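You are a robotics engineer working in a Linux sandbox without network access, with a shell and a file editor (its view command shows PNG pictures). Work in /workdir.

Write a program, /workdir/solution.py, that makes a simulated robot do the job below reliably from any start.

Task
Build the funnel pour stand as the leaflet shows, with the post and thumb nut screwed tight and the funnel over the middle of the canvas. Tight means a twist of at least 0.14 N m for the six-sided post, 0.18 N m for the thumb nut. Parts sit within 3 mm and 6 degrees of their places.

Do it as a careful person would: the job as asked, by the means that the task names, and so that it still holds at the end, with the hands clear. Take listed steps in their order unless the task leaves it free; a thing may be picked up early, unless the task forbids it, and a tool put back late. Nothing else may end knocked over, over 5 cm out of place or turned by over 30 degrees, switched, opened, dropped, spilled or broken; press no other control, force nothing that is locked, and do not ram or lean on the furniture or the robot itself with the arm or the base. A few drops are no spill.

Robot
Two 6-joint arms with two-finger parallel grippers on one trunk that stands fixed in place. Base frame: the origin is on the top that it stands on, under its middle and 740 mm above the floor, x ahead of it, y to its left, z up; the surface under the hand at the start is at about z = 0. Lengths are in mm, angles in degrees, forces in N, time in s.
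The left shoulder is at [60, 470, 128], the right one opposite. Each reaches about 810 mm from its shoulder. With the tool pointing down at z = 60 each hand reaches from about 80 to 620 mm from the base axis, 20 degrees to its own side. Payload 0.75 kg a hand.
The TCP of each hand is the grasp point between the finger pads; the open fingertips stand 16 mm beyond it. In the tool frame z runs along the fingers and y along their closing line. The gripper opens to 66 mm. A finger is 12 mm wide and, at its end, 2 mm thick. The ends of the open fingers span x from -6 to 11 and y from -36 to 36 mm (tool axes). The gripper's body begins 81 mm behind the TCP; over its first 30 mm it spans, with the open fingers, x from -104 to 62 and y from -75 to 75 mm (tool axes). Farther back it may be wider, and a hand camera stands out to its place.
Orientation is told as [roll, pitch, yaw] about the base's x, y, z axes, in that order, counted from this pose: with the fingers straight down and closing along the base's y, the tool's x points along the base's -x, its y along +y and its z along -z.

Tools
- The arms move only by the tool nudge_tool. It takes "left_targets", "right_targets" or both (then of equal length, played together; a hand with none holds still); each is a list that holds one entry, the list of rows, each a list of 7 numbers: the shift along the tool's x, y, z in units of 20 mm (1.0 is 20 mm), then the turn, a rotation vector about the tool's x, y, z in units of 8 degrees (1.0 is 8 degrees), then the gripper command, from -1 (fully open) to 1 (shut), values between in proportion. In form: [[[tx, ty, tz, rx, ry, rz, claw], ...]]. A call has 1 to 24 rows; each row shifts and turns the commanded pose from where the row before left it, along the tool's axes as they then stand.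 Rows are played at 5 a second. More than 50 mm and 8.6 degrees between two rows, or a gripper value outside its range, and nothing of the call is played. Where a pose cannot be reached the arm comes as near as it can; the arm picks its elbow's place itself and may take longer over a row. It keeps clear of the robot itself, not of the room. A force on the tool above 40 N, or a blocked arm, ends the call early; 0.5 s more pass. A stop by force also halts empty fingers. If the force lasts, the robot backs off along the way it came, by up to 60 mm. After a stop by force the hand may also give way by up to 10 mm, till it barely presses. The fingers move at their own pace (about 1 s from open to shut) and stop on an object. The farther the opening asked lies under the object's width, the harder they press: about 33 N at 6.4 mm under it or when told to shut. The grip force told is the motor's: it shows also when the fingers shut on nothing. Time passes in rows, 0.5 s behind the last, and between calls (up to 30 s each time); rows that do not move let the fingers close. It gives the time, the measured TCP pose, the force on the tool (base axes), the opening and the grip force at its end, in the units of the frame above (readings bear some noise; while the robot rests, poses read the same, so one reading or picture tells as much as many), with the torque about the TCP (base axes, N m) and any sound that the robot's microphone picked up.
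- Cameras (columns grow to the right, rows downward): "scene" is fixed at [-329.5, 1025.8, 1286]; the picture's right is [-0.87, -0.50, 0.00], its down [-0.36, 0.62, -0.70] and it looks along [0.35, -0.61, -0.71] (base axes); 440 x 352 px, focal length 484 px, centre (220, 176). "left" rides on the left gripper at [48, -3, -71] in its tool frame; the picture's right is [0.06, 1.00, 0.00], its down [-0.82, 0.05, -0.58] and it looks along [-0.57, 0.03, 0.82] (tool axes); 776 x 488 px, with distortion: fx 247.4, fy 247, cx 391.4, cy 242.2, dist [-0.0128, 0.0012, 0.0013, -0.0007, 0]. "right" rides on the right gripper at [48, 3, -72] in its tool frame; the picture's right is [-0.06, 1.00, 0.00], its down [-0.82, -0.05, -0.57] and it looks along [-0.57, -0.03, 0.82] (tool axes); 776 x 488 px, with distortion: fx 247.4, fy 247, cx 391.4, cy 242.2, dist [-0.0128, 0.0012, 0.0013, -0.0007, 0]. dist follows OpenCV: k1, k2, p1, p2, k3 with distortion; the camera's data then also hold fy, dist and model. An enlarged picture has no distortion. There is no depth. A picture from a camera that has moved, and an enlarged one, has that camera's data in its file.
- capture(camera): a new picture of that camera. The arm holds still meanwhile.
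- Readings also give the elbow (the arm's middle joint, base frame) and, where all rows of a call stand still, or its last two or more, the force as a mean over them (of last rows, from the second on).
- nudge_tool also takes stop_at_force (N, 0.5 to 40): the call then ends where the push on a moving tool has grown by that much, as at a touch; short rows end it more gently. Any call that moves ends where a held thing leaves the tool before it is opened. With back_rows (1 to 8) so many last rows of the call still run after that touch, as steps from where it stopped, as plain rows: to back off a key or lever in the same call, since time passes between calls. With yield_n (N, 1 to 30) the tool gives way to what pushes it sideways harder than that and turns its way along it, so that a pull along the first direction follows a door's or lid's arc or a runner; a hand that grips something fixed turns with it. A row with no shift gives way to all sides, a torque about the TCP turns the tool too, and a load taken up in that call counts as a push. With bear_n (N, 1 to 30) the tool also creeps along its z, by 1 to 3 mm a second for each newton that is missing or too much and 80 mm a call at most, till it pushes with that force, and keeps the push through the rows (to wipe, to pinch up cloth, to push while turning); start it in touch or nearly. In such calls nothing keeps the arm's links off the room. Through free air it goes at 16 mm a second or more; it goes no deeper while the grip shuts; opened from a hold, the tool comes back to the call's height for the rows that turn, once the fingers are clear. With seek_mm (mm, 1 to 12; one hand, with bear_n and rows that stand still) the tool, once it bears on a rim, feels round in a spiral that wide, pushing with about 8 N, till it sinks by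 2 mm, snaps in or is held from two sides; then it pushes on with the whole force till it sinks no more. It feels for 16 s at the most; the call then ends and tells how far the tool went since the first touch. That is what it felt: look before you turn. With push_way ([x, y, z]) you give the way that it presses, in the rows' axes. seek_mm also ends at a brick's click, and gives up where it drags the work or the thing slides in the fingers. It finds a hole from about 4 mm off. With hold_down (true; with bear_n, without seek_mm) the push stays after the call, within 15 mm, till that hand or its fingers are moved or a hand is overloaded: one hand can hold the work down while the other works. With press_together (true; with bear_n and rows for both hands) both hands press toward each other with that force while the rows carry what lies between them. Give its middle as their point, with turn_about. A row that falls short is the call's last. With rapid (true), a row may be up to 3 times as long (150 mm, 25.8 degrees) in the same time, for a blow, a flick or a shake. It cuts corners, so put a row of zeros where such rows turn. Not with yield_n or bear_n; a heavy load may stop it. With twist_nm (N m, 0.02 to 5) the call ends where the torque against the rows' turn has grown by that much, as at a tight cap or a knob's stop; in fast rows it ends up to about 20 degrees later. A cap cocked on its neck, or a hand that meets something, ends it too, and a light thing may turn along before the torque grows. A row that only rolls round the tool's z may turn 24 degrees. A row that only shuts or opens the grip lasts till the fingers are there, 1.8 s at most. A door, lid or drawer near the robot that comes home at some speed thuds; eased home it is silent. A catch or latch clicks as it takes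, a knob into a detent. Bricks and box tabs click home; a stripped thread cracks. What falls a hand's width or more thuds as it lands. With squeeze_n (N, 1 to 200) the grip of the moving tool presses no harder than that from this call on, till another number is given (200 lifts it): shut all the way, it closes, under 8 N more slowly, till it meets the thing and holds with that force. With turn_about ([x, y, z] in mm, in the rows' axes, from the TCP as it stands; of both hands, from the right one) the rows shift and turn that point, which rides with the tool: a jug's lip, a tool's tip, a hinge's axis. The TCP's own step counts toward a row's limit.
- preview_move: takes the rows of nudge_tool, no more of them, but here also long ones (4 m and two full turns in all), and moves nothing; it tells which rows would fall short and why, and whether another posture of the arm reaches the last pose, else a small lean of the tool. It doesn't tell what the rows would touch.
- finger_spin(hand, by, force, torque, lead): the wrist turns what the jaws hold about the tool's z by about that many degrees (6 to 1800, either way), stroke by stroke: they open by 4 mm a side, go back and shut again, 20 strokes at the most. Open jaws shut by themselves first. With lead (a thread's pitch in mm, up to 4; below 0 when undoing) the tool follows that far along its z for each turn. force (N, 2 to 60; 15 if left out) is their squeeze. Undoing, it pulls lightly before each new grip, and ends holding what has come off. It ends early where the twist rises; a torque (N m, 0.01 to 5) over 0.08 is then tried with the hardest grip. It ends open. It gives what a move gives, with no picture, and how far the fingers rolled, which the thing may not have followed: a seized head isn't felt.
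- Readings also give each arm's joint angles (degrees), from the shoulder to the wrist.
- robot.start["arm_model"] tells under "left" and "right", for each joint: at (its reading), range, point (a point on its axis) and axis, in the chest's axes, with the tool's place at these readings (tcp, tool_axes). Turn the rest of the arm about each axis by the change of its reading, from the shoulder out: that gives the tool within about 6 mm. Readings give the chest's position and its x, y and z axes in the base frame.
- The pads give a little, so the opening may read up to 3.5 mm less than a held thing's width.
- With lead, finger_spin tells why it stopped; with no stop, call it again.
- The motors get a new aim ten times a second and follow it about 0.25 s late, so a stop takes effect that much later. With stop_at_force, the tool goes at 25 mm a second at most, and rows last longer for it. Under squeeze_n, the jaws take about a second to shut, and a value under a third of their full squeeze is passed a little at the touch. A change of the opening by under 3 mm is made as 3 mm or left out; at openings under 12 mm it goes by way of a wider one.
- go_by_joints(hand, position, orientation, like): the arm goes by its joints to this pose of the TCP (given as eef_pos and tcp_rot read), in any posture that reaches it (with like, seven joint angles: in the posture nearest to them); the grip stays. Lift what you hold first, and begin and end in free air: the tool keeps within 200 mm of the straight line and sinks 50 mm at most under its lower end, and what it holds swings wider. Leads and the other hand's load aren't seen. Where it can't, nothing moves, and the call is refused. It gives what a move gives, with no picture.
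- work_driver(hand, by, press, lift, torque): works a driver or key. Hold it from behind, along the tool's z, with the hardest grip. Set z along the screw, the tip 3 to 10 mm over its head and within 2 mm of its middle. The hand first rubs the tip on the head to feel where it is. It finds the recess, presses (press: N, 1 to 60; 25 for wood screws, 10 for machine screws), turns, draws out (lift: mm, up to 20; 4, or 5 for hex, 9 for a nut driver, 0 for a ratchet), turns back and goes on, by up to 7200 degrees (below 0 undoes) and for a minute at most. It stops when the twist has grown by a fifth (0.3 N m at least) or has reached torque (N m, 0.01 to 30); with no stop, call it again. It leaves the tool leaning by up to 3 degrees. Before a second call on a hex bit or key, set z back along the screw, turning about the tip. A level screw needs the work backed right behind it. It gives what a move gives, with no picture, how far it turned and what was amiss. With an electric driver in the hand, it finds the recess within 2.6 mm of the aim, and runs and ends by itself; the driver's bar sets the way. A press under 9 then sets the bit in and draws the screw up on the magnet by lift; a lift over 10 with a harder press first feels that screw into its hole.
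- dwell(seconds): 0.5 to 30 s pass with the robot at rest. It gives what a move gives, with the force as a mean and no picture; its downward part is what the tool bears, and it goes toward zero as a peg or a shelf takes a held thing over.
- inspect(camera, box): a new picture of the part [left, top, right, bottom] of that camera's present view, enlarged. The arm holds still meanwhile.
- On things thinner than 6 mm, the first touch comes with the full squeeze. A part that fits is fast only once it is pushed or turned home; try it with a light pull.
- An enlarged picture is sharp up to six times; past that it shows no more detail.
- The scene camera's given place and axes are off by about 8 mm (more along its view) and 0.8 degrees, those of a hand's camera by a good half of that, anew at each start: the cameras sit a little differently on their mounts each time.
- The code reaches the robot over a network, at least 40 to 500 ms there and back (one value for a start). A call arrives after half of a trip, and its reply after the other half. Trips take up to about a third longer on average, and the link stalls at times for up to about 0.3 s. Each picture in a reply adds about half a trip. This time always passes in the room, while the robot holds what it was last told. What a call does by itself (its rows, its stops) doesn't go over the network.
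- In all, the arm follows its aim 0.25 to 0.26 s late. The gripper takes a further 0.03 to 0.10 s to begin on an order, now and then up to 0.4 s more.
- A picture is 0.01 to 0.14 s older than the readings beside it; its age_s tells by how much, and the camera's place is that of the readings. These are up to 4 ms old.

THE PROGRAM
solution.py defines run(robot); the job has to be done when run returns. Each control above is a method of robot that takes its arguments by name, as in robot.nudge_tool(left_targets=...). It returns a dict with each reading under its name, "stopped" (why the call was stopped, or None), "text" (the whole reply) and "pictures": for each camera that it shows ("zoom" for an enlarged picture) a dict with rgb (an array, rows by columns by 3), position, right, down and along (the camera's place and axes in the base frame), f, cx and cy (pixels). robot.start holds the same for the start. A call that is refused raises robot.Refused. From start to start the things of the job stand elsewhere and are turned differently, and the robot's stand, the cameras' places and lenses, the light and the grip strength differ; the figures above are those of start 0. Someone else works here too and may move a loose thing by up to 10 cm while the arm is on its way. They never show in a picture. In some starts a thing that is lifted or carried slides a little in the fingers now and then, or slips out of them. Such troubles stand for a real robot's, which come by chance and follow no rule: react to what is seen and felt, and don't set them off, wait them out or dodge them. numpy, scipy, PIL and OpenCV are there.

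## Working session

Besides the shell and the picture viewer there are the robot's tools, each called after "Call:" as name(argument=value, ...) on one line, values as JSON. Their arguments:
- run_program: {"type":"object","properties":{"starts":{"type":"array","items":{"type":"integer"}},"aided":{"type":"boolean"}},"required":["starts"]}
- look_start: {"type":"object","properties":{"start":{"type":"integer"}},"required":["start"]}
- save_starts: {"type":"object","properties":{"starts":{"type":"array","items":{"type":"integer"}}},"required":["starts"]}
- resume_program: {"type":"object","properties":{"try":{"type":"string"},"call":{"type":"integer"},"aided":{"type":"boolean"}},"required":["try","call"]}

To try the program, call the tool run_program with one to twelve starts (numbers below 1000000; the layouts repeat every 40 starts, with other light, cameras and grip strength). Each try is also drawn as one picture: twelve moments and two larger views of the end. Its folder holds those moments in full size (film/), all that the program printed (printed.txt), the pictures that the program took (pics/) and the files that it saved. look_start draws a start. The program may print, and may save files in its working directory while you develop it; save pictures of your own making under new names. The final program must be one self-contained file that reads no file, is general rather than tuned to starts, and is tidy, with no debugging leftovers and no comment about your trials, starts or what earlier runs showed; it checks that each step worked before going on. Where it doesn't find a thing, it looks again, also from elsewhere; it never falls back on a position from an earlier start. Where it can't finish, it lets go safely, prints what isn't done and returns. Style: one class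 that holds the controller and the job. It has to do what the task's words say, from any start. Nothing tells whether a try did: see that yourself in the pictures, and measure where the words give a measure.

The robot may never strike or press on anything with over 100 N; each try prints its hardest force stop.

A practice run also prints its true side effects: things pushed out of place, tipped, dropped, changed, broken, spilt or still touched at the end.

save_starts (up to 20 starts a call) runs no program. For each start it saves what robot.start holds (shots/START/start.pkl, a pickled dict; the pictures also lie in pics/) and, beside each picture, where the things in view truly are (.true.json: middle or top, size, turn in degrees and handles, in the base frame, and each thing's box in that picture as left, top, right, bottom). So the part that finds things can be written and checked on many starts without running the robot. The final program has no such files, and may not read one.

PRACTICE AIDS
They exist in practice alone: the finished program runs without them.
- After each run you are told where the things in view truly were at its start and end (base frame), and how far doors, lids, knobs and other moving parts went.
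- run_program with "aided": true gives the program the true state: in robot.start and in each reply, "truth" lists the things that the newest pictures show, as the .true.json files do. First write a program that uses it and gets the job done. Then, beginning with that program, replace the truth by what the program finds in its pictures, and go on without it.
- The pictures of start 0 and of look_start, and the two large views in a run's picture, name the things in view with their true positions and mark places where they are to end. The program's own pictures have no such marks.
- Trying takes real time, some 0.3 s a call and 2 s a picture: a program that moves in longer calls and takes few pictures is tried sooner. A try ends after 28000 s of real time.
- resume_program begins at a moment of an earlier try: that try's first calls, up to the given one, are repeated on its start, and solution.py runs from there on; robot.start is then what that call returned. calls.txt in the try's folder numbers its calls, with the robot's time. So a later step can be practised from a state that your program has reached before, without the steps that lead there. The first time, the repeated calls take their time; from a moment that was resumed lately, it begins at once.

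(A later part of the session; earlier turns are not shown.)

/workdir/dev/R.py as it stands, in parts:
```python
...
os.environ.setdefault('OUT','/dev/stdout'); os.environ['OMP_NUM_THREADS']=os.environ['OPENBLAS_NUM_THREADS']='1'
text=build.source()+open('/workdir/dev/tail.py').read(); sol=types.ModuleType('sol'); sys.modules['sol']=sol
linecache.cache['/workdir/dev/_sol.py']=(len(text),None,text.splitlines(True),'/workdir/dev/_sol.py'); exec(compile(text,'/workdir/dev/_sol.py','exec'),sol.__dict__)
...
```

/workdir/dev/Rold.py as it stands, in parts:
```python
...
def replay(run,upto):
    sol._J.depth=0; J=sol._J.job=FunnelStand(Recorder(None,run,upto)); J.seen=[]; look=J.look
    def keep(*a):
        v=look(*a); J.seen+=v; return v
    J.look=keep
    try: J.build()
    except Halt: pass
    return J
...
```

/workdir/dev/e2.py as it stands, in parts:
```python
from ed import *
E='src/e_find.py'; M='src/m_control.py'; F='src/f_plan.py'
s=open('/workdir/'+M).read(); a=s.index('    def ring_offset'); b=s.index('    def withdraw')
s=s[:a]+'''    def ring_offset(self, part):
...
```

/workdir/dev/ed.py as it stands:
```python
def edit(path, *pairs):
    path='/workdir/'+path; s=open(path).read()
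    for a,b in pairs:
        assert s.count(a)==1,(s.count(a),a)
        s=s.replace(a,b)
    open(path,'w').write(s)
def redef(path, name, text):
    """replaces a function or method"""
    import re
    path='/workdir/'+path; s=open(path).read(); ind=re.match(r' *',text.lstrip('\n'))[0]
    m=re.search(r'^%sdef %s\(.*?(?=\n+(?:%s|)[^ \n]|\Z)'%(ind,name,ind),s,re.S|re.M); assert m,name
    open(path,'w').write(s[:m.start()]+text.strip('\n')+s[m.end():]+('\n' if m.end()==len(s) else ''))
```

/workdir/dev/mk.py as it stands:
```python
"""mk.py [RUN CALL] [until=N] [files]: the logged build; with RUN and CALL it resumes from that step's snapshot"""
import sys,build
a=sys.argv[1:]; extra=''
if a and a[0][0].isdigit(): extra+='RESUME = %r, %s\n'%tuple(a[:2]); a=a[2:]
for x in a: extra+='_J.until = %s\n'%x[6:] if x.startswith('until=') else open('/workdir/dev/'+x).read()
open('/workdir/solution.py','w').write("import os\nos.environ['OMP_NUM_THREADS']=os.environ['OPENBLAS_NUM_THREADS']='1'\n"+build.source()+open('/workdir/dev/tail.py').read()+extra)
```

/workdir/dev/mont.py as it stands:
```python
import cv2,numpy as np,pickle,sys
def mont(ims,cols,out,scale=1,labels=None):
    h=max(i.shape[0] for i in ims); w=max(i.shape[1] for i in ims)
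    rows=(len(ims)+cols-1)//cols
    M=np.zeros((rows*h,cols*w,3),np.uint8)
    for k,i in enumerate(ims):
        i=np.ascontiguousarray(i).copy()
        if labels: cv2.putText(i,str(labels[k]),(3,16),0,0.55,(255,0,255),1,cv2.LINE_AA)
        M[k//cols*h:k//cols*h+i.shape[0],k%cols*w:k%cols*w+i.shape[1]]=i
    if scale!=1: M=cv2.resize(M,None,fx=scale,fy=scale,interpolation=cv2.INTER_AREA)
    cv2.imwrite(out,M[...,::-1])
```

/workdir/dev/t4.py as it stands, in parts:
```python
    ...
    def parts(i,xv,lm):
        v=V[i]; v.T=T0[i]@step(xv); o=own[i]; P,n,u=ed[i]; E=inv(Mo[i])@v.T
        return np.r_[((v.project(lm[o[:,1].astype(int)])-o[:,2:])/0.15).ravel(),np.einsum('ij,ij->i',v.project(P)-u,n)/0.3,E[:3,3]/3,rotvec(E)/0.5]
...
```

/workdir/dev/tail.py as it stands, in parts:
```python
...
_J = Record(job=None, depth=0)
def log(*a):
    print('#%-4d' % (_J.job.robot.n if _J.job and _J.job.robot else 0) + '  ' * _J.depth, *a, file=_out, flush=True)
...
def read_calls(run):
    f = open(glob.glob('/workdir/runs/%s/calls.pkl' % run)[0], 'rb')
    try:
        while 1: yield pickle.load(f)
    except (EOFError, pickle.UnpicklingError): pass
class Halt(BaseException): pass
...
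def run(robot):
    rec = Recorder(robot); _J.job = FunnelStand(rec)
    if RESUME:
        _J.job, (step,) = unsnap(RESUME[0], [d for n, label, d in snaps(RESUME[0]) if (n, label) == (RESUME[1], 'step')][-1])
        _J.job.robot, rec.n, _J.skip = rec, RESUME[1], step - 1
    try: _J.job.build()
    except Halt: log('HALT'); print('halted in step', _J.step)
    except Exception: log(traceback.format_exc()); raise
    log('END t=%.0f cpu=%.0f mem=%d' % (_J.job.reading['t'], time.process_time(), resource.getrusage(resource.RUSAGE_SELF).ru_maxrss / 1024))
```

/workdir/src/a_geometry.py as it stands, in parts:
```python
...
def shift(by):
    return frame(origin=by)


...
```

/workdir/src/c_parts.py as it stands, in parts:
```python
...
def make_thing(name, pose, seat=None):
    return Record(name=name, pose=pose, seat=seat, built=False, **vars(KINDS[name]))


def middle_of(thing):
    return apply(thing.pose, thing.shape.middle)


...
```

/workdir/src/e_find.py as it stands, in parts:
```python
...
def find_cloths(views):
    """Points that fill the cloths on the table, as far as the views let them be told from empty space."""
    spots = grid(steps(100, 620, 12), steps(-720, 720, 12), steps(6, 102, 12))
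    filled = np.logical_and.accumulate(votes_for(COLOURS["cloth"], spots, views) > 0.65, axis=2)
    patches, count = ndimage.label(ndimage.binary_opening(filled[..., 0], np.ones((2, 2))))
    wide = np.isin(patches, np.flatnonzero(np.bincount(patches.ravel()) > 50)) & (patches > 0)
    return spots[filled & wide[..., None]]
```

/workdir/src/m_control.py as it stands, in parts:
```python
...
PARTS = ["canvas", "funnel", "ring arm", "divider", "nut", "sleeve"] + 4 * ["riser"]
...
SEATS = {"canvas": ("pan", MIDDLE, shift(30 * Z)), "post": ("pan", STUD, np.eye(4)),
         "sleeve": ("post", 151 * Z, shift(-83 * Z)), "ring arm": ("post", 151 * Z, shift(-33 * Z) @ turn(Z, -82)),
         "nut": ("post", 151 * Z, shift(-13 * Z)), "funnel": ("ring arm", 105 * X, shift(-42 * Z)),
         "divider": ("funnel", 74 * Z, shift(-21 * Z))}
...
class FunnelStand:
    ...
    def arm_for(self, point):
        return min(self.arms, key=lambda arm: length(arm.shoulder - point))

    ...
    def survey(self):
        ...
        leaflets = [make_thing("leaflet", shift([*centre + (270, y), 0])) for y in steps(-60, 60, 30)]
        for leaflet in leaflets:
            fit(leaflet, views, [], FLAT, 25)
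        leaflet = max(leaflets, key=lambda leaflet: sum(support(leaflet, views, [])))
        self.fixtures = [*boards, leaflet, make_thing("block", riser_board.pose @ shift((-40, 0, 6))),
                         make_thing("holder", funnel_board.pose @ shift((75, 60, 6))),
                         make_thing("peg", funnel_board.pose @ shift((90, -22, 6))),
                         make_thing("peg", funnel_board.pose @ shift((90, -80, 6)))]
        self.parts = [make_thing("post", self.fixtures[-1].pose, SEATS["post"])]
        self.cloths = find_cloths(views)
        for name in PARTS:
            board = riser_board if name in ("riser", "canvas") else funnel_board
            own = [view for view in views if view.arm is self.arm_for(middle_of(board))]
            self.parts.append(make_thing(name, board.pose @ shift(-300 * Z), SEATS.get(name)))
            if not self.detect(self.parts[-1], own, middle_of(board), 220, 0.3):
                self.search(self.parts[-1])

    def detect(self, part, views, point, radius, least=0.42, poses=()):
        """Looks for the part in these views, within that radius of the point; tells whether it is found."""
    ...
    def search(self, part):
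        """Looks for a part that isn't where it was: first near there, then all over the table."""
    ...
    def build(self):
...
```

```bash
cd /workdir/dev; python3 - <<'E'
from ed import *
edit('src/m_control.py',('''        self.parts = [make_thing("post", self.fixtures[-1].pose, SEATS["post"])]
        self.cloths = find_cloths(views)
        for name in PARTS:
            board = riser_board if name in ("riser", "canvas") else funnel_board
            own = [view for view in views if view.arm is self.arm_for(middle_of(board))]
            self.parts.append(make_thing(name, board.pose @ shift(-300 * Z), SEATS.get(name)))
            if not self.detect(self.parts[-1], own, middle_of(board), 220, 0.3):
                self.search(self.parts[-1])
''','''        self.cloths = find_cloths(views)
        homes = [riser_board if name in ("riser", "canvas") else funnel_board for name in PARTS]
        loose = [make_thing(name, home.pose @ shift(-300 * Z), SEATS.get(name)) for name, home in zip(PARTS, homes)]
        self.parts = [*loose, make_thing("post", self.fixtures[-1].pose, SEATS["post"])]
        for part, home in zip(loose, homes):
            own = [view for view in views if view.arm is self.arm_for(middle_of(home))]
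            if not self.detect(part, own, middle_of(home), 220, 0.3):
                self.search(part)
'''))
edit('dev/tail.py',("    except Exception: log(traceback.format_exc()); raise\n","    except Exception as e: log(traceback.format_exc()); print('CRASH', repr(e))\n"))
E
cat > replay.py <<'E'
"""replay.py RUN: runs the present source against the recorded replies, till they run out or differ in kind"""
from R import *
import cv2
run_=sys.argv[1]; calls=read_calls(run_)
class Fake:
    class Refused(Exception): pass
    r=None; n=0
    def __init__(s): s.start=next(calls)[3]
    def __getattr__(s,name):
        def call(**kw):
            try: n,nm,_,rep=next(calls)
            except StopIteration: raise Halt()
            if nm!=name: raise Halt()
            s.n=n
            for v in rep['pictures'].values():
                if name in('capture','inspect'): v['rgb']=cv2.imread('/workdir/runs/%s/p/%d.png'%(run_,n))
            return rep
        return call
sol._J.job=J=FunnelStand(Fake())
try: J.build()
except Halt: print('end of record')
E
time python3 replay.py 031_start1 | cut -c1-200
```

```text
Traceback (most recent call last):
  File "/workdir/dev/replay.py", line 19, in <module>
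    sol._J.job=J=FunnelStand(Fake())
                 ~~~~~~~~~~~^^^^^^^^
  File "/workdir/dev/_sol.py", line 1174, in __init__
    self.left, self.right = self.arms = [make_arm(robot.start, hand) for hand in ("left", "right")]
                                         ~~~~~~~~^^^^^^^^^^^^^^^^^^^
  File "/workdir/dev/_sol.py", line 147, in make_arm
    told_mount=inverse(read_pose(start, hand)) @ camera_pose(picture), lens=camera_lens(picture),
                                                                            ~~~~~~~~~~~^^^^^^^^^
  File "/workdir/dev/_sol.py", line 132, in camera_lens
    return Record(size=np.array(picture["rgb"].shape[1::-1]), centre=np.array([picture["cx"], picture["cy"]]),
                                ^^^^^^^^^^^^^^^^^^^^
AttributeError: 'NoneType' object has no attribute 'shape'

real	0m1.054s
user	0m1.023s
sys	0m0.032s
```

```bash
cd /workdir; cat src/c_parts.py src/e_find.py
```

```text
# ---------------------------------------------------------------- the things of the job
# A colour class maps red, blue and light (see log_colour) to a fit from 0 to 1.

WOOD = np.array([0.09, -0.19, 5.25])
COLOURS = {
    "slate": lambda red, blue, light: ramp(blue - red, -0.2, 0.15),
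    "grey": lambda red, blue, light: ramp(blue - red, -0.22, -0.08) * ramp(blue - red, 0.17, 0.1) * ramp(light, 4.2, 4.5),
    "white": lambda red, blue, light: ramp(blue - red, -0.22, -0.08) * ramp(blue - red, 0.19, 0.07) * ramp(light, 4.3, 4.8),
    "steel": lambda red, blue, light: ramp(blue - red, -0.28, -0.12) * ramp(blue - red, 0.6, 0.4),
    "black": lambda red, blue, light: ramp(light, 4.55, 4.15) * ramp(abs(blue - red), 0.5, 0.3),
    "blue": lambda red, blue, light: ramp(blue - red, 0.35, 0.75),
    "yellow": lambda red, blue, light: ramp(red - blue * 2.5, 0.9, 1.7) * ramp(red + blue * 0.6, 0.05, -0.1),
    "red": lambda red, blue, light: ramp(red, 0.3, 0.65),
    "cloth": lambda red, blue, light: np.maximum(ramp(red, 0.25, 0.4), ramp(blue, -0.35, -0.5)),
}
FINGER = hull([(x, y, z) for z, xs, ys in ((16.5, (-3, 8), (0, 2.5)), (-44, (-27, 29), (3, 26)), (-81, (-22, 27), (5, 26)))
               for x in xs for y in ys])
FINGERS = [(side, hull(FINGER.corners * [1, side, 1])) for side in (1, -1)]
OPEN = 66
FLOOR = 8
PINS = np.array([(-60, 11, FLOOR), (60, 11, FLOOR), (-60, -61, FLOOR), (60, -61, FLOOR)], float)
STUD = np.array([0, 80, FLOOR], float)
MIDDLE = PINS.mean(0)
TRAY = lathe([(0, 0), (155.6, 0), (155.6, 16), (151.3, 16), (151.3, FLOOR), (0, FLOOR)], 4, 45)
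PEGS = joined(*(moved(lathe([(0, 0), (4, 0), (4, 10.3), (2.3, 12), (0, 12)], 16), shift(pin)) for pin in PINS),
              moved(lathe([(0, 0), (3.7, 0), (3.7, 13.2), (3, 14), (0, 14)], 16), shift(STUD)))


def make_kind(shape, colour=None, tilts=(0,), period=360, spins=(0,), levels=(1, 6)):
    """A kind of thing: its shape and colour, and the tilts, turns and heights at which it may rest."""
    skin = skin_points(shape, np.clip(shape.radius / 40, 3, 7))
    rests = [[turn(Z, yaw) @ turn(Y, tilt) @ turn(Z, spin) for yaw in yaws for spin in spins] for tilt in tilts
             for yaws in (np.arange(0, 360, 10).reshape(4, -1) if tilt % 180 else [np.arange(0, period, 10)])]
    rests = [np.array([shift((level - apply(pose, shape.corners)[:, 2].min()) * Z - apply(pose, skin.mean(0)) * [1, 1, 0])
                       @ pose for pose in poses for level in levels]) for poses in rests]
    return Record(shape=shape, colour=COLOURS.get(colour), skin=skin, rests=rests)


KINDS = {
    "board": make_kind(block((-125, 125), (-110, 110), (0, 6)), "slate", period=10, levels=[0]),
    "tray": make_kind(TRAY, "grey", period=90, levels=[0]),
    "pegs": make_kind(PEGS),
    "pan": make_kind(joined(TRAY, PEGS), "grey"),
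    "leaflet": make_kind(hull([(x, y, z) for x, z in ((-93, 0), (93, 0), (0, 265)) for y in (-210, 210)]), "white"),
    "cover": make_kind(block((-110, 110), (-110, 110), (0, 35))),
    "holder": make_kind(tube(20.3, 29, 0, 56)),
    "block": make_kind(block((-50, 50), (-20, 20), (0, 35))),
    "peg": make_kind(rod(4, 0, 14, 12)),
    "riser": make_kind(lathe([(0, 14), (4.3, 14), (4.3, 0), (14, 0), (14, 4.5), (12.35, 4.5), (11.55, 30), (0, 30)]),
                       "white", (0, 21, 94, 180), 10),
    "canvas": make_kind(block((-75, 75), (-50, 50), (0, 16)), "white", period=180, levels=(4, 41)),
    "post": make_kind(joined(rod(12, 0, 68, 6), lathe([(0, 68), (5, 68), (5, 137), (3.7, 137), (3.7, 151), (0, 151)], 20)),
                      "steel", (0, 90), 60, levels=[6]),
    "sleeve": make_kind(tube(5.3, 10, 0, 50), "black", (0, 72, 90), 10),
    "ring arm": make_kind(joined(tube(5.3, 12, 0, 20), moved(tube(20, 28, 0, 8), shift(105 * X)),
                                 block((10, 79), (-7, 7), (0, 8)), block((10, 71), (-4, 4), (8, 17))), "blue", (0, 180)),
    "nut": make_kind(joined(tube(4.2, 15, 5, 15), tube(4.2, 8.5, 0, 5)), "yellow", (0, 35, 90, 180), 10),
    "funnel": make_kind(lathe([(4, 0), (6, 0), (6, 18), (19.2, 40.5), (19.2, 50), (28, 50), (28, 74), (25, 74), (25, 53),
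                               (17, 53), (17, 41), (4, 18)]), "red", (0, 68, 180), 10, levels=(1, 6, 12)),
    "divider": make_kind(joined(block((-23.4, 23.4), (-1.5, 1.5), (0, 21)), block((-1.5, 1.5), (-23.4, 23.4), (0, 21)),
                                lathe([(0, 21), (4, 21), (4, 29), (7, 29), (7, 43), (0, 43)], 24)),
                         "yellow", (0, 16, 40, 115), 90, (0, 45)),
}


def make_thing(name, pose, seat=None):
    return Record(name=name, pose=pose, seat=seat, built=False, **vars(KINDS[name]))


def middle_of(thing):
    return apply(thing.pose, thing.shape.middle)


def make_grip(width, squeeze, heights, depths, mouth, rests, period=0, spins=steps(0, 345, 15)):
    """How a part is taken: across that width, at one of the heights on its axis, so far toward the fingertips.

    It has to be lowered by mouth onto its seat, can be put aside at the tilts in rests,
    and looks the same after a turn by period (0 if its turn doesn't matter).
    """
    height, depth, spin, tilt = grid(heights, depths, spins, steps(-120, 120, 7.5)).reshape(-1, 4).T
    grasps = shift(height[:, None] * Z) @ turn(Z, spin) @ turn(Y, tilt) @ DOWN @ shift(-depth[:, None] * Z)
    costs = abs(height - heights[0]) / 10 + abs(depth - depths[0]) / 4 + (tilt / 40) ** 2
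    return Record(width=width, wide=min(width + 12, OPEN), squeeze=squeeze, grasps=grasps, costs=costs, mouth=mouth,
                  rests=rests, period=period, plain=shift(heights[0] * Z) @ DOWN @ shift(-depths[0] * Z))


GRIPS = {
    "riser": make_grip(24.5, 200, [17], [7, 10, 12], 12, (0, 94)),
    "post": make_grip(21, 200, [62], [13], 9, (0, 90), spins=steps(0, 300, 60)),
    "sleeve": make_grip(20, 20, [32, 22], [4, 9, 12], 83, (0, 90)),
    "ring arm": make_grip(24, 200, [12], [9], 33, (0,), 360),
    "nut": make_grip(28.5, 200, [10], [9, 12], 5, (0, 90)),
    "funnel": make_grip(55.5, 20, [62], [6, 10], 25, (68,)),
    "divider": make_grip(14, 200, [36], [8], 21, (0,), 90),
}
THREADS = {"post": Record(travel=5.3, pitch=1.25, flats=60, stroke=240, twist=0.35),
           "nut": Record(travel=8, pitch=1.25, flats=45, stroke=225, twist=0.3)}


# ---------------------------------------------------------------- finding things

FLAT = (30, 30, 0.01, 0.01, 0.01, 8)


def votes_for(colour, points, views, blockers=()):
    """How well each point shows a colour, on average over the views that see it; 0.3 where none does."""
    flat = points.reshape(-1, 3)
    total, count = np.full(len(flat), 0.15), np.full(len(flat), 0.5)
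    for view in views:
        seen = in_sight(view, flat, blockers)
        total[seen] += likeness(view, sample(view, project(view, flat[seen])), colour)
        count += seen
    return (total / count).reshape(points.shape[:-1])


def likely_spots(name, views, blockers, area, level, count):
    """The places in an area (x and y ranges) at that level where the thing's colour stands out at its size."""
    kind = KINDS[name]
    cell, radius = np.clip(kind.shape.radius / 6, 4, 15), kind.shape.radius
    tops = [apply(pose, kind.shape.corners)[:, 2].max() for pose in kind.rests[0]]
    spots = grid(*(steps(low - radius, high + radius, cell) for low, high in area), np.linspace(9, 0.8 * max(tops), 4))
    plan = votes_for(kind.colour, spots + level * Z, views, blockers).max(-1) ** 2
    score = ndimage.gaussian_filter(plan, 0.4 * radius / cell) - 0.7 * ndimage.gaussian_filter(plan, 1.2 * radius / cell)
    spots = spots[:, :, 0] * [1, 1, 0] + level * Z
    inside = (abs(spots[..., :2] - np.mean(area, 1)) <= np.ptp(area, 1) / 2 + cell / 2).all(-1)
    score = np.where(inside, score, 0)
    peaks = (score == ndimage.maximum_filter(score, 1 + 2 * int(0.6 * radius / cell))) & (score > 0.02)
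    return spots[peaks][np.argsort(-score[peaks])[:count]]


def likely_poses(name, views, blockers, spot):
    """For each way that the thing can rest, its best pose near the spot, with a score; the best first."""
    kind = KINDS[name]
    cell, radius = max(2.5, kind.shape.radius / 18), kind.shape.radius
    outer = hull(kind.shape.corners)
    halo = skin_points(outer, 2 * cell)
    halo += 2.5 * cell * unit(halo - outer.middle)
    skin, halo = (p[np.random.default_rng(0).permutation(len(p))[:150]] for p in (kind.skin, halo))
    probes, signs = np.vstack([skin, halo]), np.r_[np.full(len(skin), 1 / len(skin)), np.full(len(halo), -0.6 / len(halo))]
    cells = [np.round((poses[:, None, :3, :3] @ probes[..., None])[..., 0] / cell + poses[:, None, :3, 3] / cell).astype(int)
             for poses in kind.rests]
    wide, slack = max(abs(c[..., :2]).max() for c in cells), int(0.45 * radius / cell) + 2
    side = np.arange(-wide - slack, wide + slack + 1)
    volume = votes_for(kind.colour, spot + cell * grid(side, side, np.arange(max(c[..., 2].max() for c in cells) + 1)),
                       views, blockers)
    moves = grid(*[np.arange(-slack, slack + 1)] * 2, [0]).reshape(-1, 3)
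    strides, found = np.array(volume.strides) // volume.itemsize, []
    for poses, places in zip(kind.rests, cells):
        index = np.maximum(places + [wide + slack, wide + slack, 0], 0) @ strides
        scores = np.array([volume.ravel()[index + move @ strides] @ signs for move in moves])
        move, pose = np.unravel_index(scores.argmax(), scores.shape)
        found.append((scores.max(), shift(spot + cell * moves[move]) @ poses[pose]))
    return sorted(found, key=lambda pair: -pair[0])


def edge_match(thing, view, blockers, reach, colour=None):
    """The thing's outline in a view, how far off the edges lie (mm), how clear they are, and a pixel's size."""
    line = outline(view, thing, blockers)
    pixel = length(view.eye - middle_of(thing)) / view.focus[0]
    offsets, clear = edge_offsets(view, line, max(reach / pixel, 1.5), colour)
    line.wrench *= pixel
    return line, offsets * pixel, clear, pixel


def fit(thing, views, blockers, spread, reach=4, pivot=None):
    """Moves the thing onto its outline in the views: first by colour, then by any edge.

    The spread tells how unsure its place and turn are, about its middle or in the pivot's frame; the reach how far to search.
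    """
    drift, spread = np.zeros(6), np.asarray(spread, float)
    coarse = [(size, thing.colour) for size in (25, 15, 10, 7, 5, 4, 3, 2) if size <= reach]
    for size, colour in coarse + [(size, None) for size in (2, 1.3, 0.8, 0.6) if size < reach + 1.5]:
        centre, rows, values, weights = shift(middle_of(thing)) if pivot is None else pivot, [], [], []
        for view in views:
            line, offsets, clear, pixel = edge_match(thing, view, blockers, size, colour)
            noise = max(size / 4, 0.4 * pixel)
            rows.append(line.wrench @ twists(centre) / noise), values.append(offsets / noise), weights.append(0.15 * clear)
        step, _ = robust_step(np.vstack(rows), np.concatenate(values), np.concatenate(weights), 1, drift, spread)
        thing.pose = centre @ motion(step) @ inverse(centre) @ thing.pose
        drift += step


def seek(thing, views, blockers, spread, pivot=None):
    """Tries thousands of small moves within the spread, and fits the thing from the one that the views bear out best."""
    centre, spread = shift(middle_of(thing)) if pivot is None else pivot, np.asarray(spread, float)
    offsets, rows, marks = steps(-12, 12, 0.25), [], []
    for view in views:
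        pixel = length(view.eye - middle_of(thing)) / view.focus[0]
        line = outline(view, thing, blockers, 2 / pixel)
        profile = profiles(view, line, offsets / pixel)
        strength = contrast(profile)
        peaks = np.minimum(strength, 1) * (strength == ndimage.maximum_filter1d(strength, 5))
        mark = np.minimum(6 * ndimage.gaussian_filter1d(peaks, 2.4), 1)
        colour = likeness(view, profile[:, 1:-1], thing.colour) * line.limb[:, None]
        mark[:, 5:-5] += 0.5 * (colour[:, :-10] - colour[:, 10:])
        rows.append(line.wrench @ twists(centre) * pixel / 0.25), marks.append(mark)
    rows, marks = np.vstack(rows), np.vstack(marks)
    dice, moves = np.random.default_rng(0), np.zeros((1, 6))
    for share in (1, 0.4, 0.15):
        moves = np.vstack([moves, np.resize(moves, (3000, 6)) + share * spread * dice.normal(size=(3000, 6))])
        index = np.clip((moves @ rows.T + marks.shape[1] / 2).astype(int), 0, marks.shape[1] - 1)
        scores = marks[np.arange(len(marks)), index].sum(1) / (len(marks) + 10) - 0.005 * length(moves / spread) ** 2
        moves = moves[np.argsort(-scores)[:30]]
    thing.pose = centre @ motion(moves[0]) @ inverse(centre) @ thing.pose
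    fit(thing, views, blockers, spread, 0, pivot)


def support(thing, views, blockers):
    """What share of the thing's edges the views show, and how well its colour fills just its silhouette."""
    edges, fills = [np.zeros(10)], [np.zeros(10)]
    for view in views:
        line, offsets, clear, pixel = edge_match(thing, view, blockers, 1)
        edges.append(np.sqrt(clear) * np.exp(-(offsets / max(0.6, 0.8 * pixel)) ** 2))
        if thing.colour:
            across = max(1.2 / pixel, 1.5) * line.normals[line.limb]
            inner, outer = (likeness(view, sample(view, line.pixels[line.limb] + way * across), thing.colour) for way in (-1, 1))
            fills.append(inner - outer)
    return np.concatenate(edges).mean(), np.concatenate(fills).mean()


def best_views(views, point, blockers, count=6):
    views = [view for view in views if in_sight(view, point + 12 * STAR, blockers).sum() > 1]
    return sorted(views, key=lambda view: length(view.eye - point) / view.focus[0])[:count]


def merit(thing):
    return 2 * thing.score[0] + thing.score[1]


def refit(thing, views, blockers, spread, reach=0):
    """A copy of the thing, with its support, fitted from its pose and from where its colour leads within the reach."""
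    copies = [make_thing(thing.name, thing.pose) for _ in range(1 + (reach > 0))]
    for copy in copies[1:]:
        fit(copy, views, blockers, FLAT, reach)
    for copy in copies:
        seek(copy, views, blockers, spread)
        copy.score = support(copy, views, blockers)
    return max(copies, key=merit)


def find(name, views, blockers, spots, poses=()):
    """The best match for a thing near the spots or at the poses, its support as thing.score; None if there is none."""
    guesses = sorted((guess for spot in spots for guess in likely_poses(name, views, blockers, spot)), key=lambda g: -g[0])
    guesses = [pose for score, pose in guesses[:8] if score > max(0.15, 0.7 * guesses[0][0])]
    expected = [shift(4 * way) @ pose @ turn(Z, spin) for pose in poses
                for way, spin in ([(0 * X, 0), (X, 20), (-X, -20), (Y, 0), (-Y, 30)] if name == "post" else [(0 * X, 0)])]
    things, radius = [], KINDS[name].shape.radius
    for number, pose in enumerate([*expected, *poses, *guesses]):
        thing = make_thing(name, pose)
        near = best_views(views, middle_of(thing), blockers)
        if near:
            if number < len(expected):
                seek(thing, near, blockers, (2, 2, 2, 70 / radius, 70 / radius, 8 if name == "post" else 150 / radius))
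            fit(thing, near, blockers, (8, 8, 4, 8, 8, 15), 0 if number < len(expected) else max(5, radius / 10))
            thing.score = support(thing, near, blockers)
            things.append(thing)
    return max(things, key=merit, default=None)


def find_flat(name, views, blockers, area):
    """The rough pose of a large thing that lies flat in the area; the area's middle if nothing stands out."""
    spots = likely_spots(name, views, blockers, area, 0, 2)
    guesses = [guess for spot in spots for guess in likely_poses(name, views, blockers, spot)]
    return max(guesses, key=lambda guess: guess[0])[1] if guesses else shift([*np.mean(area, 1), 0])


def tidied(thing):
    """The thing's pose with a slight tilt taken out and, if it is round, with its x axis toward its tilt."""
    axis = thing.pose[:3, 2]
    pose = thing.pose
    if thing.name in ("riser", "sleeve", "nut", "funnel"):
        pose = shift(pose[:3, 3]) @ turn(Z, heading(axis)) @ turn(Y, angle(axis, Z))
    if angle(axis, Z) < 3:
        pose = shift(middle_of(thing)) @ swing(axis, Z) @ shift(-middle_of(thing)) @ pose
    return pose


def gone(thing, views, blockers):
    """Whether the views show that the thing isn't where it was."""
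    core = apply(thing.pose, thing.skin[::1 + len(thing.skin) // 60])
    return thing.name != "post" and votes_for(thing.colour, core, views, blockers).mean() < 0.09


def find_cloths(views):
    """Points that fill the cloths on the table, as far as the views let them be told from empty space."""
    spots = grid(steps(100, 620, 12), steps(-720, 720, 12), steps(6, 102, 12))
    filled = np.logical_and.accumulate(votes_for(COLOURS["cloth"], spots, views) > 0.65, axis=2)
    patches, count = ndimage.label(ndimage.binary_opening(filled[..., 0], np.ones((2, 2))))
    wide = np.isin(patches, np.flatnonzero(np.bincount(patches.ravel()) > 50)) & (patches > 0)
    return spots[filled & wide[..., None]]
```

```bash
cd /workdir/dev; python3 - <<'E'
from ed import *
edit('dev/replay.py',("    def __init__(s): s.start=next(calls)[3]\n","""    def __init__(s):
        s.start=next(calls)[3]
        for k,v in s.start['pictures'].items(): v['rgb']=np.zeros((488,776,3),np.uint8)
"""))
E
time python3 replay.py 031_start1 | cut -c1-200; cat ../src/f_plan.py
```

```text
#0    STEP 1
#0    survey
#57     find canvas [321.4 276.2  41.3] t0 h90 0.84/0.82 
#57     find funnel [ 481.4 -232.8    6.7] t0 h0 0.65/0.92 (3s)
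#57     find ring arm [ 392.1 -300.2    6.4] t0 h-180 0.70/0.83 
#57     find divider [ 376.  -181.9    6.2] t0 h47 0.77/0.58 
#57     find nut [ 238.8 -204.1    7.2] t1 h-4 0.63/0.60 
#57     find sleeve [ 454.4 -147.    10.3] t74 h81 0.69/0.66 
#57     find riser [457.7 335.3   5.9] t1 h0 0.68/0.83 
#57     find riser [316.3 165.    5.8] t23 h-84 0.70/0.80 
#57     find riser [407.5 188.    6.3] t0 h2 0.69/0.75 
#57     find riser [255.6 151.8  13.5] t93 h66 0.64/0.49 
#57   = pan [352.   10.3   0. ] t0 h-90 | board [ 361.9 -255.4    0. ] t0 h0 | board [361.5 276.1   0. ] t0 h0 | leaflet [645.3  55.1   0. ] t0 h0 errors [array([ 0.6, -0.2, -0.3, -1.7,  1.5,  0.8]), 
#57   STEP 2
#57   place_pan
#57     plan_pan_place [197.  -13.7   0. ] t0 h-95 
#57     shove 200.0 3.0
end of record


# ---------------------------------------------------------------- room to move

BODY = np.array([[(-20, 20), (-75, 75), (-107, -81)], [(-32, 32), (-75, 75), (-109, -104)],
                 [(-35, 20), (-22, 22), (-140, -95)], [(-110, -35), (-22, 22), (-148, -103)],
                 [(40, 66), (-20, 20), (-104, -71)], [(-35, 35), (-35, 35), (-235, -140)]], float)
BODY_POINTS = np.vstack([grid(*(np.linspace(*ends, 4) for ends in box)).reshape(-1, 3) for box in BODY])
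FINGER_PLANES = np.unique(ConvexHull(FINGER.corners).equations.round(5), axis=0)
ROBOT = np.vstack([skin_points(rod(radius, 0, height), 12) + (x, y, 0) for x, y, radius, height in
                   ((0, 0, 58, 110), (-25, 0, 40, 260), (60, 470, 75, 190), (60, -470, 75, 190))])
BACK = shift(-45 * Z)
PINCH = 12


def make_scene(things, points):
    """What the hand has to keep clear of: the things that lie flat as a ground, all else as points."""
    flats = [thing for thing in things if thing.name in ("board", "pan")]
    points = np.vstack([points] + [apply(thing.pose, thing.skin[thing.skin[:, 2] > FLOOR + 1] if thing.name == "pan"
                                         else thing.skin) for thing in things if thing.name != "board"])
    return Record(flats=flats, points=points, tree=cKDTree(points))


def ground(scene, points):
    """The height of the table, the board or the pan's floor under each point."""
    height = np.zeros(len(points))
    for flat in scene.flats:
        over = (abs(apply(inverse(flat.pose), points)) < flat.shape.corners.max(0) + 2)[:, :2].all(1)
        height = np.maximum(height, over * min(flat.shape.corners[:, 2].max(), FLOOR))
    return height


def hand_distance(points, tool, gap):
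    """How near the hand comes to the points, up to 25 mm."""
    points = apply(inverse(tool), points)
    points = points[(abs(points - (-22, 0, -110)) < (113, 100, 152)).all(1)]
    body = points[points[:, 2] < -46]
    body = (abs(body[:, None] - BODY.mean(2)) - np.ptp(BODY, axis=2) / 2).max(2).min(initial=25)
    points[:, 1] = abs(points[:, 1]) - gap / 2
    return min(body, (points @ FINGER_PLANES[:, :3].T + FINGER_PLANES[:, 3]).max(1).min(initial=25))


def clearance(scene, tool, gap):
    """How near the hand comes to the things around it, and to the ground."""
    finger = FINGER.corners + gap / 2 * Y
    corners = apply(tool, np.vstack([finger, finger * [1, -1, 1], BODY_POINTS]))
    corners = corners[corners[:, 2] < 40]
    return hand_distance(scene.points, tool, gap), (corners[:, 2] - ground(scene, corners)).min(initial=25)


def crowding(scene, gap, *tools, wanted=9):
    """The cost of too little room around the hand in any of these poses; infinite if it would touch."""
    cost = 0
    for tool in tools:
        beside, below = clearance(scene, tool, gap)
        if min(beside, below) < 1.2:
            return np.inf
        cost = max(cost, (3 * max(1 - beside / wanted, 0)) ** 2 + max(3 - below, 0) ** 2)
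    return cost


def strain(arm, *tools):
    """The cost of coming near the arm's limits in any of these poses; infinite out of reach."""
    joints = joints_for(arm, np.array(np.broadcast_arrays(*tools)))
    spare = np.where(np.ptp(joints, axis=0).max(-1) < 90, leeway(arm, joints).min(0), -1)
    return np.where(spare > 2, (np.maximum(18 - spare, 0) / 6) ** 2, np.inf)


def lean_of(tools):
    return angle(tools[..., :3, 2], -Z)


def cheapest(costs, extra):
    """The index at which the costs plus an extra cost, dearer to reckon, are least, and that sum."""
    best, least = None, np.inf
    for index in zip(*np.unravel_index(np.argsort(costs, axis=None), costs.shape)):
        if costs[index] >= least:
            break
        total = costs[index] + extra(*index)
        if total < least:
            best, least = index, total
    return best, least


def within_reach(arm, tool, spare=6):
    """The pose, drawn toward the shoulder as far as the stretched arm needs."""
    for _ in range(40):
        if joints_for(arm, tool)[2] - arm.crank + min(arm.offsets[2], 0) > 15 + spare:
            break
        tool = shift(8 * unit((arm.shoulder - tool[:3, 3]) * [1, 1, 0])) @ tool
    return tool


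def route(arm, scene, goal):
    """Joint angles that lead to the goal by the lowest way that leaves room, else by the roomiest; None if all touch."""
    load = apply(arm.grip, arm.held.skin[::3]) if arm.held else np.zeros((0, 3))

    def room(tool):
        points = apply(tool, load)
        return min(*clearance(scene, tool, arm.gap), scene.tree.query(points, distance_upper_bound=25)[0].min(initial=25),
                   (points[:, 2] - ground(scene, points)).min(initial=25))

    def climb(tool, height):
        rises = np.linspace(0, height - tool[2, 3], 2 + int(abs(height - tool[2, 3]) / 60))[1:]
        return [within_reach(arm, shift(rise * Z) @ tool) for rise in rises if rise > 0]

    best, most, ends = None, -np.inf, (room(arm.tool), room(goal))
    for height in (0, 80, 110, 140, 170, 200, 230, 260, 300, 350):
        stages = [*climb(arm.tool, height), *climb(goal, height)[::-1], goal]
        corners = np.clip([arm.q, *joints_for(arm, np.array(stages))], *(arm.limits + (3, -3)).T)
        tools = true_tool(arm, np.vstack([np.linspace(a, b, 2 + int((abs(b - a) * (5, 4, 3, 2, 2, 1)).max() / 10))
                                          for a, b in zip(corners, corners[1:])]))
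        gone = [length(tools[:, :3, 3] - end[:3, 3]) + angle(tools[:, :3, 0], end[:3, 0]) / 2 for end in (arm.tool, goal)]
        wanted = np.minimum(18, np.minimum(ends[0] + gone[0] / 7, ends[1] + gone[1] / 7) - 2)
        rooms = np.array([room(tool) for tool in tools])
        spare = (rooms - wanted).min() - height / 500
        if spare > most and (rooms > np.minimum(wanted - 2, 3)).all():
            best, most = list(corners[1:]), spare
        if most > -height / 500:
            break
    return best


# ---------------------------------------------------------------- choosing poses

def sight(arm, point, yaw, lean, distance):
    """The tool pose from which the hand's camera has the point in the clear part of its picture."""
    tool = tool_pose((0, 0, 0), yaw, lean, yaw)
    return shift(point - apply(tool, arm.mount[:3, 3] + distance * unit((-0.2, 0, 1)))) @ tool


def plan_sight(arm, scene, blockers, point, distance, eyes):
    """A pose near the present one that shows the point well, and from another side than these eyes did."""
    tools = np.array([sight(arm, point, yaw, lean, distance * more)
                      for yaw in steps(0, 330, 30) for lean in (-10, 10, 25, 40) for more in (1, 1.25)])
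    joints, rays = joints_for(arm, tools), (tools @ arm.mount)[:, :3, 3] - point
    costs = strain(arm, tools) + abs(joints - arm.q).max(1) / 100 + length(rays) / 100 + (angle(rays, Z) / 40) ** 2
    for eye in eyes:
        costs += (np.maximum(45 - angle(rays, eye - point), 0) / 10) ** 2

    def extra(k):
        hidden = ~in_sight(viewpoint(arm, joints[k], OPEN), point + 12 * STAR, blockers)
        return hidden.sum() + crowding(scene, OPEN, tools[k], wanted=25)

    best, _ = cheapest(costs, extra)
    return tools[best] if best else within_reach(arm, sight(arm, point, 0, 0, 400))


def plan_transfer(arm, scene, thing, seat, mouth):
    """The best grasp for moving a part onto a seat, and the tool's pose there; None if the arm can't."""
    grip = GRIPS[thing.name]
    picks, own = thing.pose @ grip.grasps, apply(thing.pose, thing.skin)
    costs = grip.costs + strain(arm, picks, picks @ BACK, shift(50 * Z) @ picks) + (lean_of(picks) / 40) ** 2
    usable = (costs < np.inf) & (lean_of(picks) < 80) & (abs(picks[:, 2, 1]) < 0.75)
    grasps, picks = grip.grasps[usable], picks[usable]
    places = seat @ turn(Z, np.arange(0, 360, grip.period or 15)) @ grasps[:, None]
    costs = (costs[usable, None] + strain(arm, places, shift((mouth + 18) * Z) @ places, places @ shift(-25 * Z))
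             + (lean_of(places) / 35) ** 2)
    roll = joints_for(arm, places)[..., 5]
    costs += ((roll + 120) / 100) ** 2 if thing.name in THREADS and mouth else (roll / 200) ** 2

    @cache
    def taking(k):
        if hand_distance(own, picks[k], grip.wide) < 2:
            return np.inf
        return crowding(scene, grip.wide, picks[k], picks[k] @ shift(-20 * Z)) + crowding(scene, OPEN, picks[k] @ BACK) / 2

    @cache
    def placing(*numbers):
        tool = np.reshape(numbers, (4, 4))
        return crowding(scene, grip.wide, tool, tool @ shift(-25 * Z), shift(mouth / 2 * Z) @ tool, shift(mouth * Z) @ tool,
                        wanted=6)

    best, cost = cheapest(costs, lambda k, n: taking(k) + (taking(k) < np.inf and placing(*places[k, n].round(3).flat)))
    return best and Record(arm=arm, grasp=grasps[best[0]], place=places[best], seat=seat, mouth=mouth, cost=cost)


def best_plan(plans):
    return min(filter(None, plans), key=lambda plan: plan.cost, default=None)


def free_spots(scene, near, radius, count):
    """Level places with room for a thing of that radius and for the hand, best near the given point."""
    spots = grid(steps(140, 470, 15), steps(-450, 450, 15), [0]).reshape(-1, 3)
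    levels = np.array([ground(scene, spots + (radius + 5) * way) for way in turn(Z, steps(0, 315, 45))[:, :3, 0]])
    spots[:, 2] = levels[0]
    room = cKDTree(scene.points[:, :2]).query(spots[:, :2])[0] - radius
    costs = length(spots - near) / 100 + (np.maximum(70 - room, 0) / 20) ** 2
    costs[(np.ptp(levels, axis=0) > 0) | (levels[0] >= FLOOR) | (room < 12)] = np.inf
    chosen = []
    while len(chosen) < count and costs.min() < np.inf:
        chosen.append(spots[costs.argmin()])
        costs[length(spots - chosen[-1]) < 70] = np.inf
    return chosen


def rests_at(thing, spot, arm):
    """Poses in which a part can be left at the spot: standing, or lying with its top toward the arm."""
    poses = [turn(Z, heading(arm.shoulder - spot) + yaw) @ turn(Y, tilt)
             for tilt in GRIPS[thing.name].rests for yaw in ((0, -70, 70) if tilt else (0,))]
    return [shift(spot - apply(pose, thing.shape.middle) * [1, 1, 0] - apply(pose, thing.shape.corners)[:, 2].min() * Z) @ pose
            for pose in poses]


def plan_move(arms, scene, thing, seat):
    """The best first move toward the seat: straight onto it, or to a rest where the part can be grasped anew."""
    mouth = GRIPS[thing.name].mouth
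    best = best_plan(plan_transfer(arm, scene, thing, seat, mouth) for arm in arms)
    if best and best.cost < 12:
        return best
    for spot in free_spots(scene, middle_of(thing), thing.shape.radius, 5):
        arm = min(arms, key=lambda arm: length(arm.shoulder - spot))
        for rest in rests_at(thing, spot, arm):
            first = plan_transfer(arm, scene, thing, rest, 0)
            then = first and best_plan(plan_transfer(other, scene, make_thing(thing.name, rest), seat, mouth) for other in arms)
            if then:
                first.cost += then.cost + 3
                best = best_plan([best, first])
        if best and best.cost < 18:
            break
    return best


def plan_put_aside(arm, scene):
    """A resting pose near by for the part that the arm holds, and the tool's pose there; None if there is none."""
    part, wide = arm.held, GRIPS[arm.held.name].wide
    for spot in free_spots(scene, middle_of(part), part.shape.radius, 8):
        rests = np.array([rest for yaw in steps(0, 330, 30) for rest in turn_about(spot, Z, yaw) @ rests_at(part, spot, arm)])
        rests = (rests[:, None] @ turn(Z, steps(0, 330, 30))).reshape(-1, 4, 4)
        places = rests @ inverse(arm.grip)
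        best, _ = cheapest(strain(arm, places, places @ BACK) + (lean_of(places) / 20) ** 2,
                           lambda k: crowding(scene, wide, places[k], places[k] @ BACK))
        if best:
            return rests[best], places[best]
    return None


def tool_at_seat(tool, grip, seat, period):
    """The pose, turned least from the tool's, at which a part held with that grip sits on the seat."""
    tool = swing((tool @ grip)[:3, 2], seat[:3, 2]) @ tool
    if period:
        tool = turn(seat[:3, 2], -wrap(heading((inverse(seat) @ tool @ grip)[:3, 0]), period)) @ tool
    return shift(seat[:3, 3] - (tool @ grip)[:3, 3]) @ tool


def canvas_stances(pose, grasp, props, tilt):
    """Two poses at a resting canvas: with the open lower finger at its edge, and holding it tilted on its farthest prop.

    The hand is too wide to lie level so near the table, so it always comes at a tilt.
    """
    way = unit(grasp[:3, 2] * [1, 1, 0])
    edge, prop = grasp[:3, 3] * [1, 1, 0] - PINCH * way, way * dot(apply(inverse(pose), props), way).max()
    return (pose @ turn_about(edge, np.cross(Z, way), tilt) @ shift((OPEN / 2 - 8) * Z) @ grasp,
            pose @ turn_about(prop, np.cross(Z, way), tilt) @ grasp)


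def riser_tops(seat):
    return apply(seat @ shift(-MIDDLE), (PINS[:, None] + 11.5 * turn(Z, steps(0, 330, 30))[:, :3, 0]).reshape(-1, 3))


def plan_canvas(arm, scene, pose, props, seat):
    """The best pinch for moving the canvas from its props onto the risers, and the tilts; None if the arm can't."""
    choices = grid(steps(0, 270, 90), steps(-30, 30, 10), steps(-40, 40, 10), (-90, 90)).reshape(-1, 4)
    side, skew, aside, roll = choices[(choices[:, 0] % 180 > 0) | (abs(choices[:, 2]) < 30)].T
    grasps = (turn(Z, side) @ shift(np.c_[np.where(side % 180, -50, -75), aside, np.full(len(side), 8)])
              @ turn(Z, skew) @ shift(PINCH * X) @ turn(Y, 90) @ turn(Z, roll))

    def stance(poses, grasp, props, tilts):
        options = [(pose, tilt) for pose in poses for tilt in tilts]
        under, holding = np.swapaxes([canvas_stances(pose, grasp, props, tilt) for pose, tilt in options], 0, 1)
        under = shift(-4 * Z) @ under
        costs = strain(arm, under, under @ BACK, holding, shift(40 * Z) @ holding) + [(tilt / 20) ** 2 for _, tilt in options]
        best, cost = cheapest(costs, lambda k: crowding(scene, OPEN, under[k], under[k] @ BACK) + crowding(scene, 16, holding[k]))
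        return best and options[best[0]], cost

    @cache
    def ends(k):
        pick, cost = stance([pose], grasps[k], props, steps(15, 35, 5))
        place, more = stance([seat, seat @ turn(Z, 180)], grasps[k], riser_tops(seat), steps(15, 30, 5)) if pick else (None, 0)
        return Record(arm=arm, grasp=grasps[k], pick=pick, place=place, cost=costs[k] + cost + more)

    costs = (skew / 15) ** 2 + (aside / 20) ** 2
    best, _ = cheapest(costs, lambda k: ends(k).cost - costs[k])
    return best and ends(best[0])


def plan_shove(arms, scene, tools, move, gap, costs=0):
    """The arm, and the one of these tool poses, from which the move (in the base frame) is easiest to make."""
    costs = costs + (lean_of(tools) / 25) ** 2 + [strain(arm, tools, tools @ BACK, move @ tools) for arm in arms]
    best, _ = cheapest(costs, lambda _, k: crowding(scene, gap, tools[k], tools[k] @ BACK, move @ tools[k]))
    return best and Record(arm=arms[best[0]], tool=tools[best[1]], move=move, gap=gap)


def pan_strain(left, right, poses):
    """How hard the pins, the stud and the canvas's middle are to work at, for each place of the pan."""
    def beyond(points, centre, limit, sign=1):
        places = (poses[..., None, :2, :2] @ np.atleast_2d(points)[:, :2, None])[..., 0] + poses[..., None, :2, 3]
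        return np.maximum(sign * (length(places - centre[:2]) - limit), 0).max(-1)

    return ((beyond(STUD, right.shoulder, 485) / 15) ** 2 + (beyond(MIDDLE, right.shoulder, 525) / 30) ** 2
            + (beyond(PINS, left.shoulder, 555) / 30) ** 2
            + (beyond(PINS, np.zeros(2), 155, -1) / 15) ** 2 + (beyond(STUD, np.zeros(2), 190, -1) / 10) ** 2)


def plan_pan_place(left, right, pan, things, yaw):
    """The place, on a free straight way and turned little from that yaw, at which both arms can do their work best."""
    low = np.vstack([ROBOT] + [apply(thing.pose, thing.skin) for thing in things])
    low = low[(low[:, 2] < 25) & (length(low - pan.pose[:3, 3]) < 420)]
    moves = grid(steps(-240, 60, 5), steps(-80, 80, 4), steps(-20, 20, 5)).reshape(-1, 3)
    poses = shift(moves * [1, 1, 0]) @ pan.pose @ turn(Z, moves[:, 2])

    def room(pose):
        return abs(apply(inverse(pose), low)[:, :2]).max(1).min() - 110

    def extra(k):
        way = length(moves[k] * [1, 1, 2])
        for share in (1, 0.5, 0.25, 0.75, 0.1):
            if room(between(pan.pose, poses[k], share)) < min(10, now + share * way / 8 - 1):
                return np.inf
        return 0

    now = room(pan.pose)
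    costs = (pan_strain(left, right, poses) + length(moves * [1, 1, 4]) / 80 + 0.5 * moves.any(1)
             + np.maximum(abs(wrap(heading(poses[:, :3, 0]) - yaw)) - 20, 0) ** 2)
    return poses[cheapest(costs, extra)[0]]


def plan_drag(arms, scene, pan, goal):
    """The best pinch on the rim for sliding the pan to the goal: where the force has to act, and pulling if it can."""
    side, along, spin, lean = grid(steps(0, 270, 90), steps(-90, 90, 10), (0, 180), steps(-30, 30, 15)).reshape(-1, 4).T
    tips = turn(Z, side) @ shift(np.c_[along, np.full(len(side), 108.5), 12.5 + abs(lean) / 12])
    tools, move = pan.pose @ tips @ turn(Z, spin) @ turn(Y, lean) @ DOWN @ shift(-13.5 * Z), goal @ inverse(pan.pose)
    twist, spots = twist_of(inverse(pan.pose) @ goal), tips[:, :2, 3]
    way = unit(twist[:2])
    aside = spots @ [way[1], -way[0]] - 85 ** 2 * twist[5] * RAD / max(length(twist[:2]), 5)
    costs = (aside / 15) ** 2 + 1.5 * (spots @ way < 0) + 99 * (length((move @ tools)[:, :2, 3]) < 145)
    return plan_shove(arms, scene, tools, move, 24, costs)


def plan_push(arms, scene, canvas, goal):
    """Two open fingertips against the side of the canvas that stands out most from the goal."""
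    sides = turn(Z, steps(0, 270, 90)) @ shift([(75, 0, 0), (50, 0, 0)] * 2)
    gaps = np.array([apply(inverse(goal @ side), apply(canvas.pose @ side, [-30 * Y, 30 * Y]))[:, 0].max() for side in sides])
    side, start = goal @ sides[gaps.argmax()], gaps.max() + 6
    tools = np.array([side @ shift((start + reach, 0, 22)) @ turn(Z, spin) @ DOWN for spin, reach in ((180, 7.2), (0, 11.6))])
    return plan_shove(arms, scene, tools, shift(-start * side[:3, 0]), 56, np.array([0, 1]))


def plan_ring_turn(arms, scene, pose, height, move):
    """A grip round the ring arm's ring, or round the funnel at that height in it, for making the move."""
    spin, lean = grid((0, 180), steps(-30, 30, 15)).reshape(-1, 2).T
    tools = pose @ shift((105, 0, height)) @ turn(Z, spin) @ turn(Y, lean) @ DOWN @ shift(-12 * Z)
    return plan_shove(arms, scene, tools, move, OPEN)
real	0m24.242s
user	0m23.659s
sys	0m0.551s
```

```bash
cd /workdir/dev; python3 mk.py
```

```text
(no output)
```

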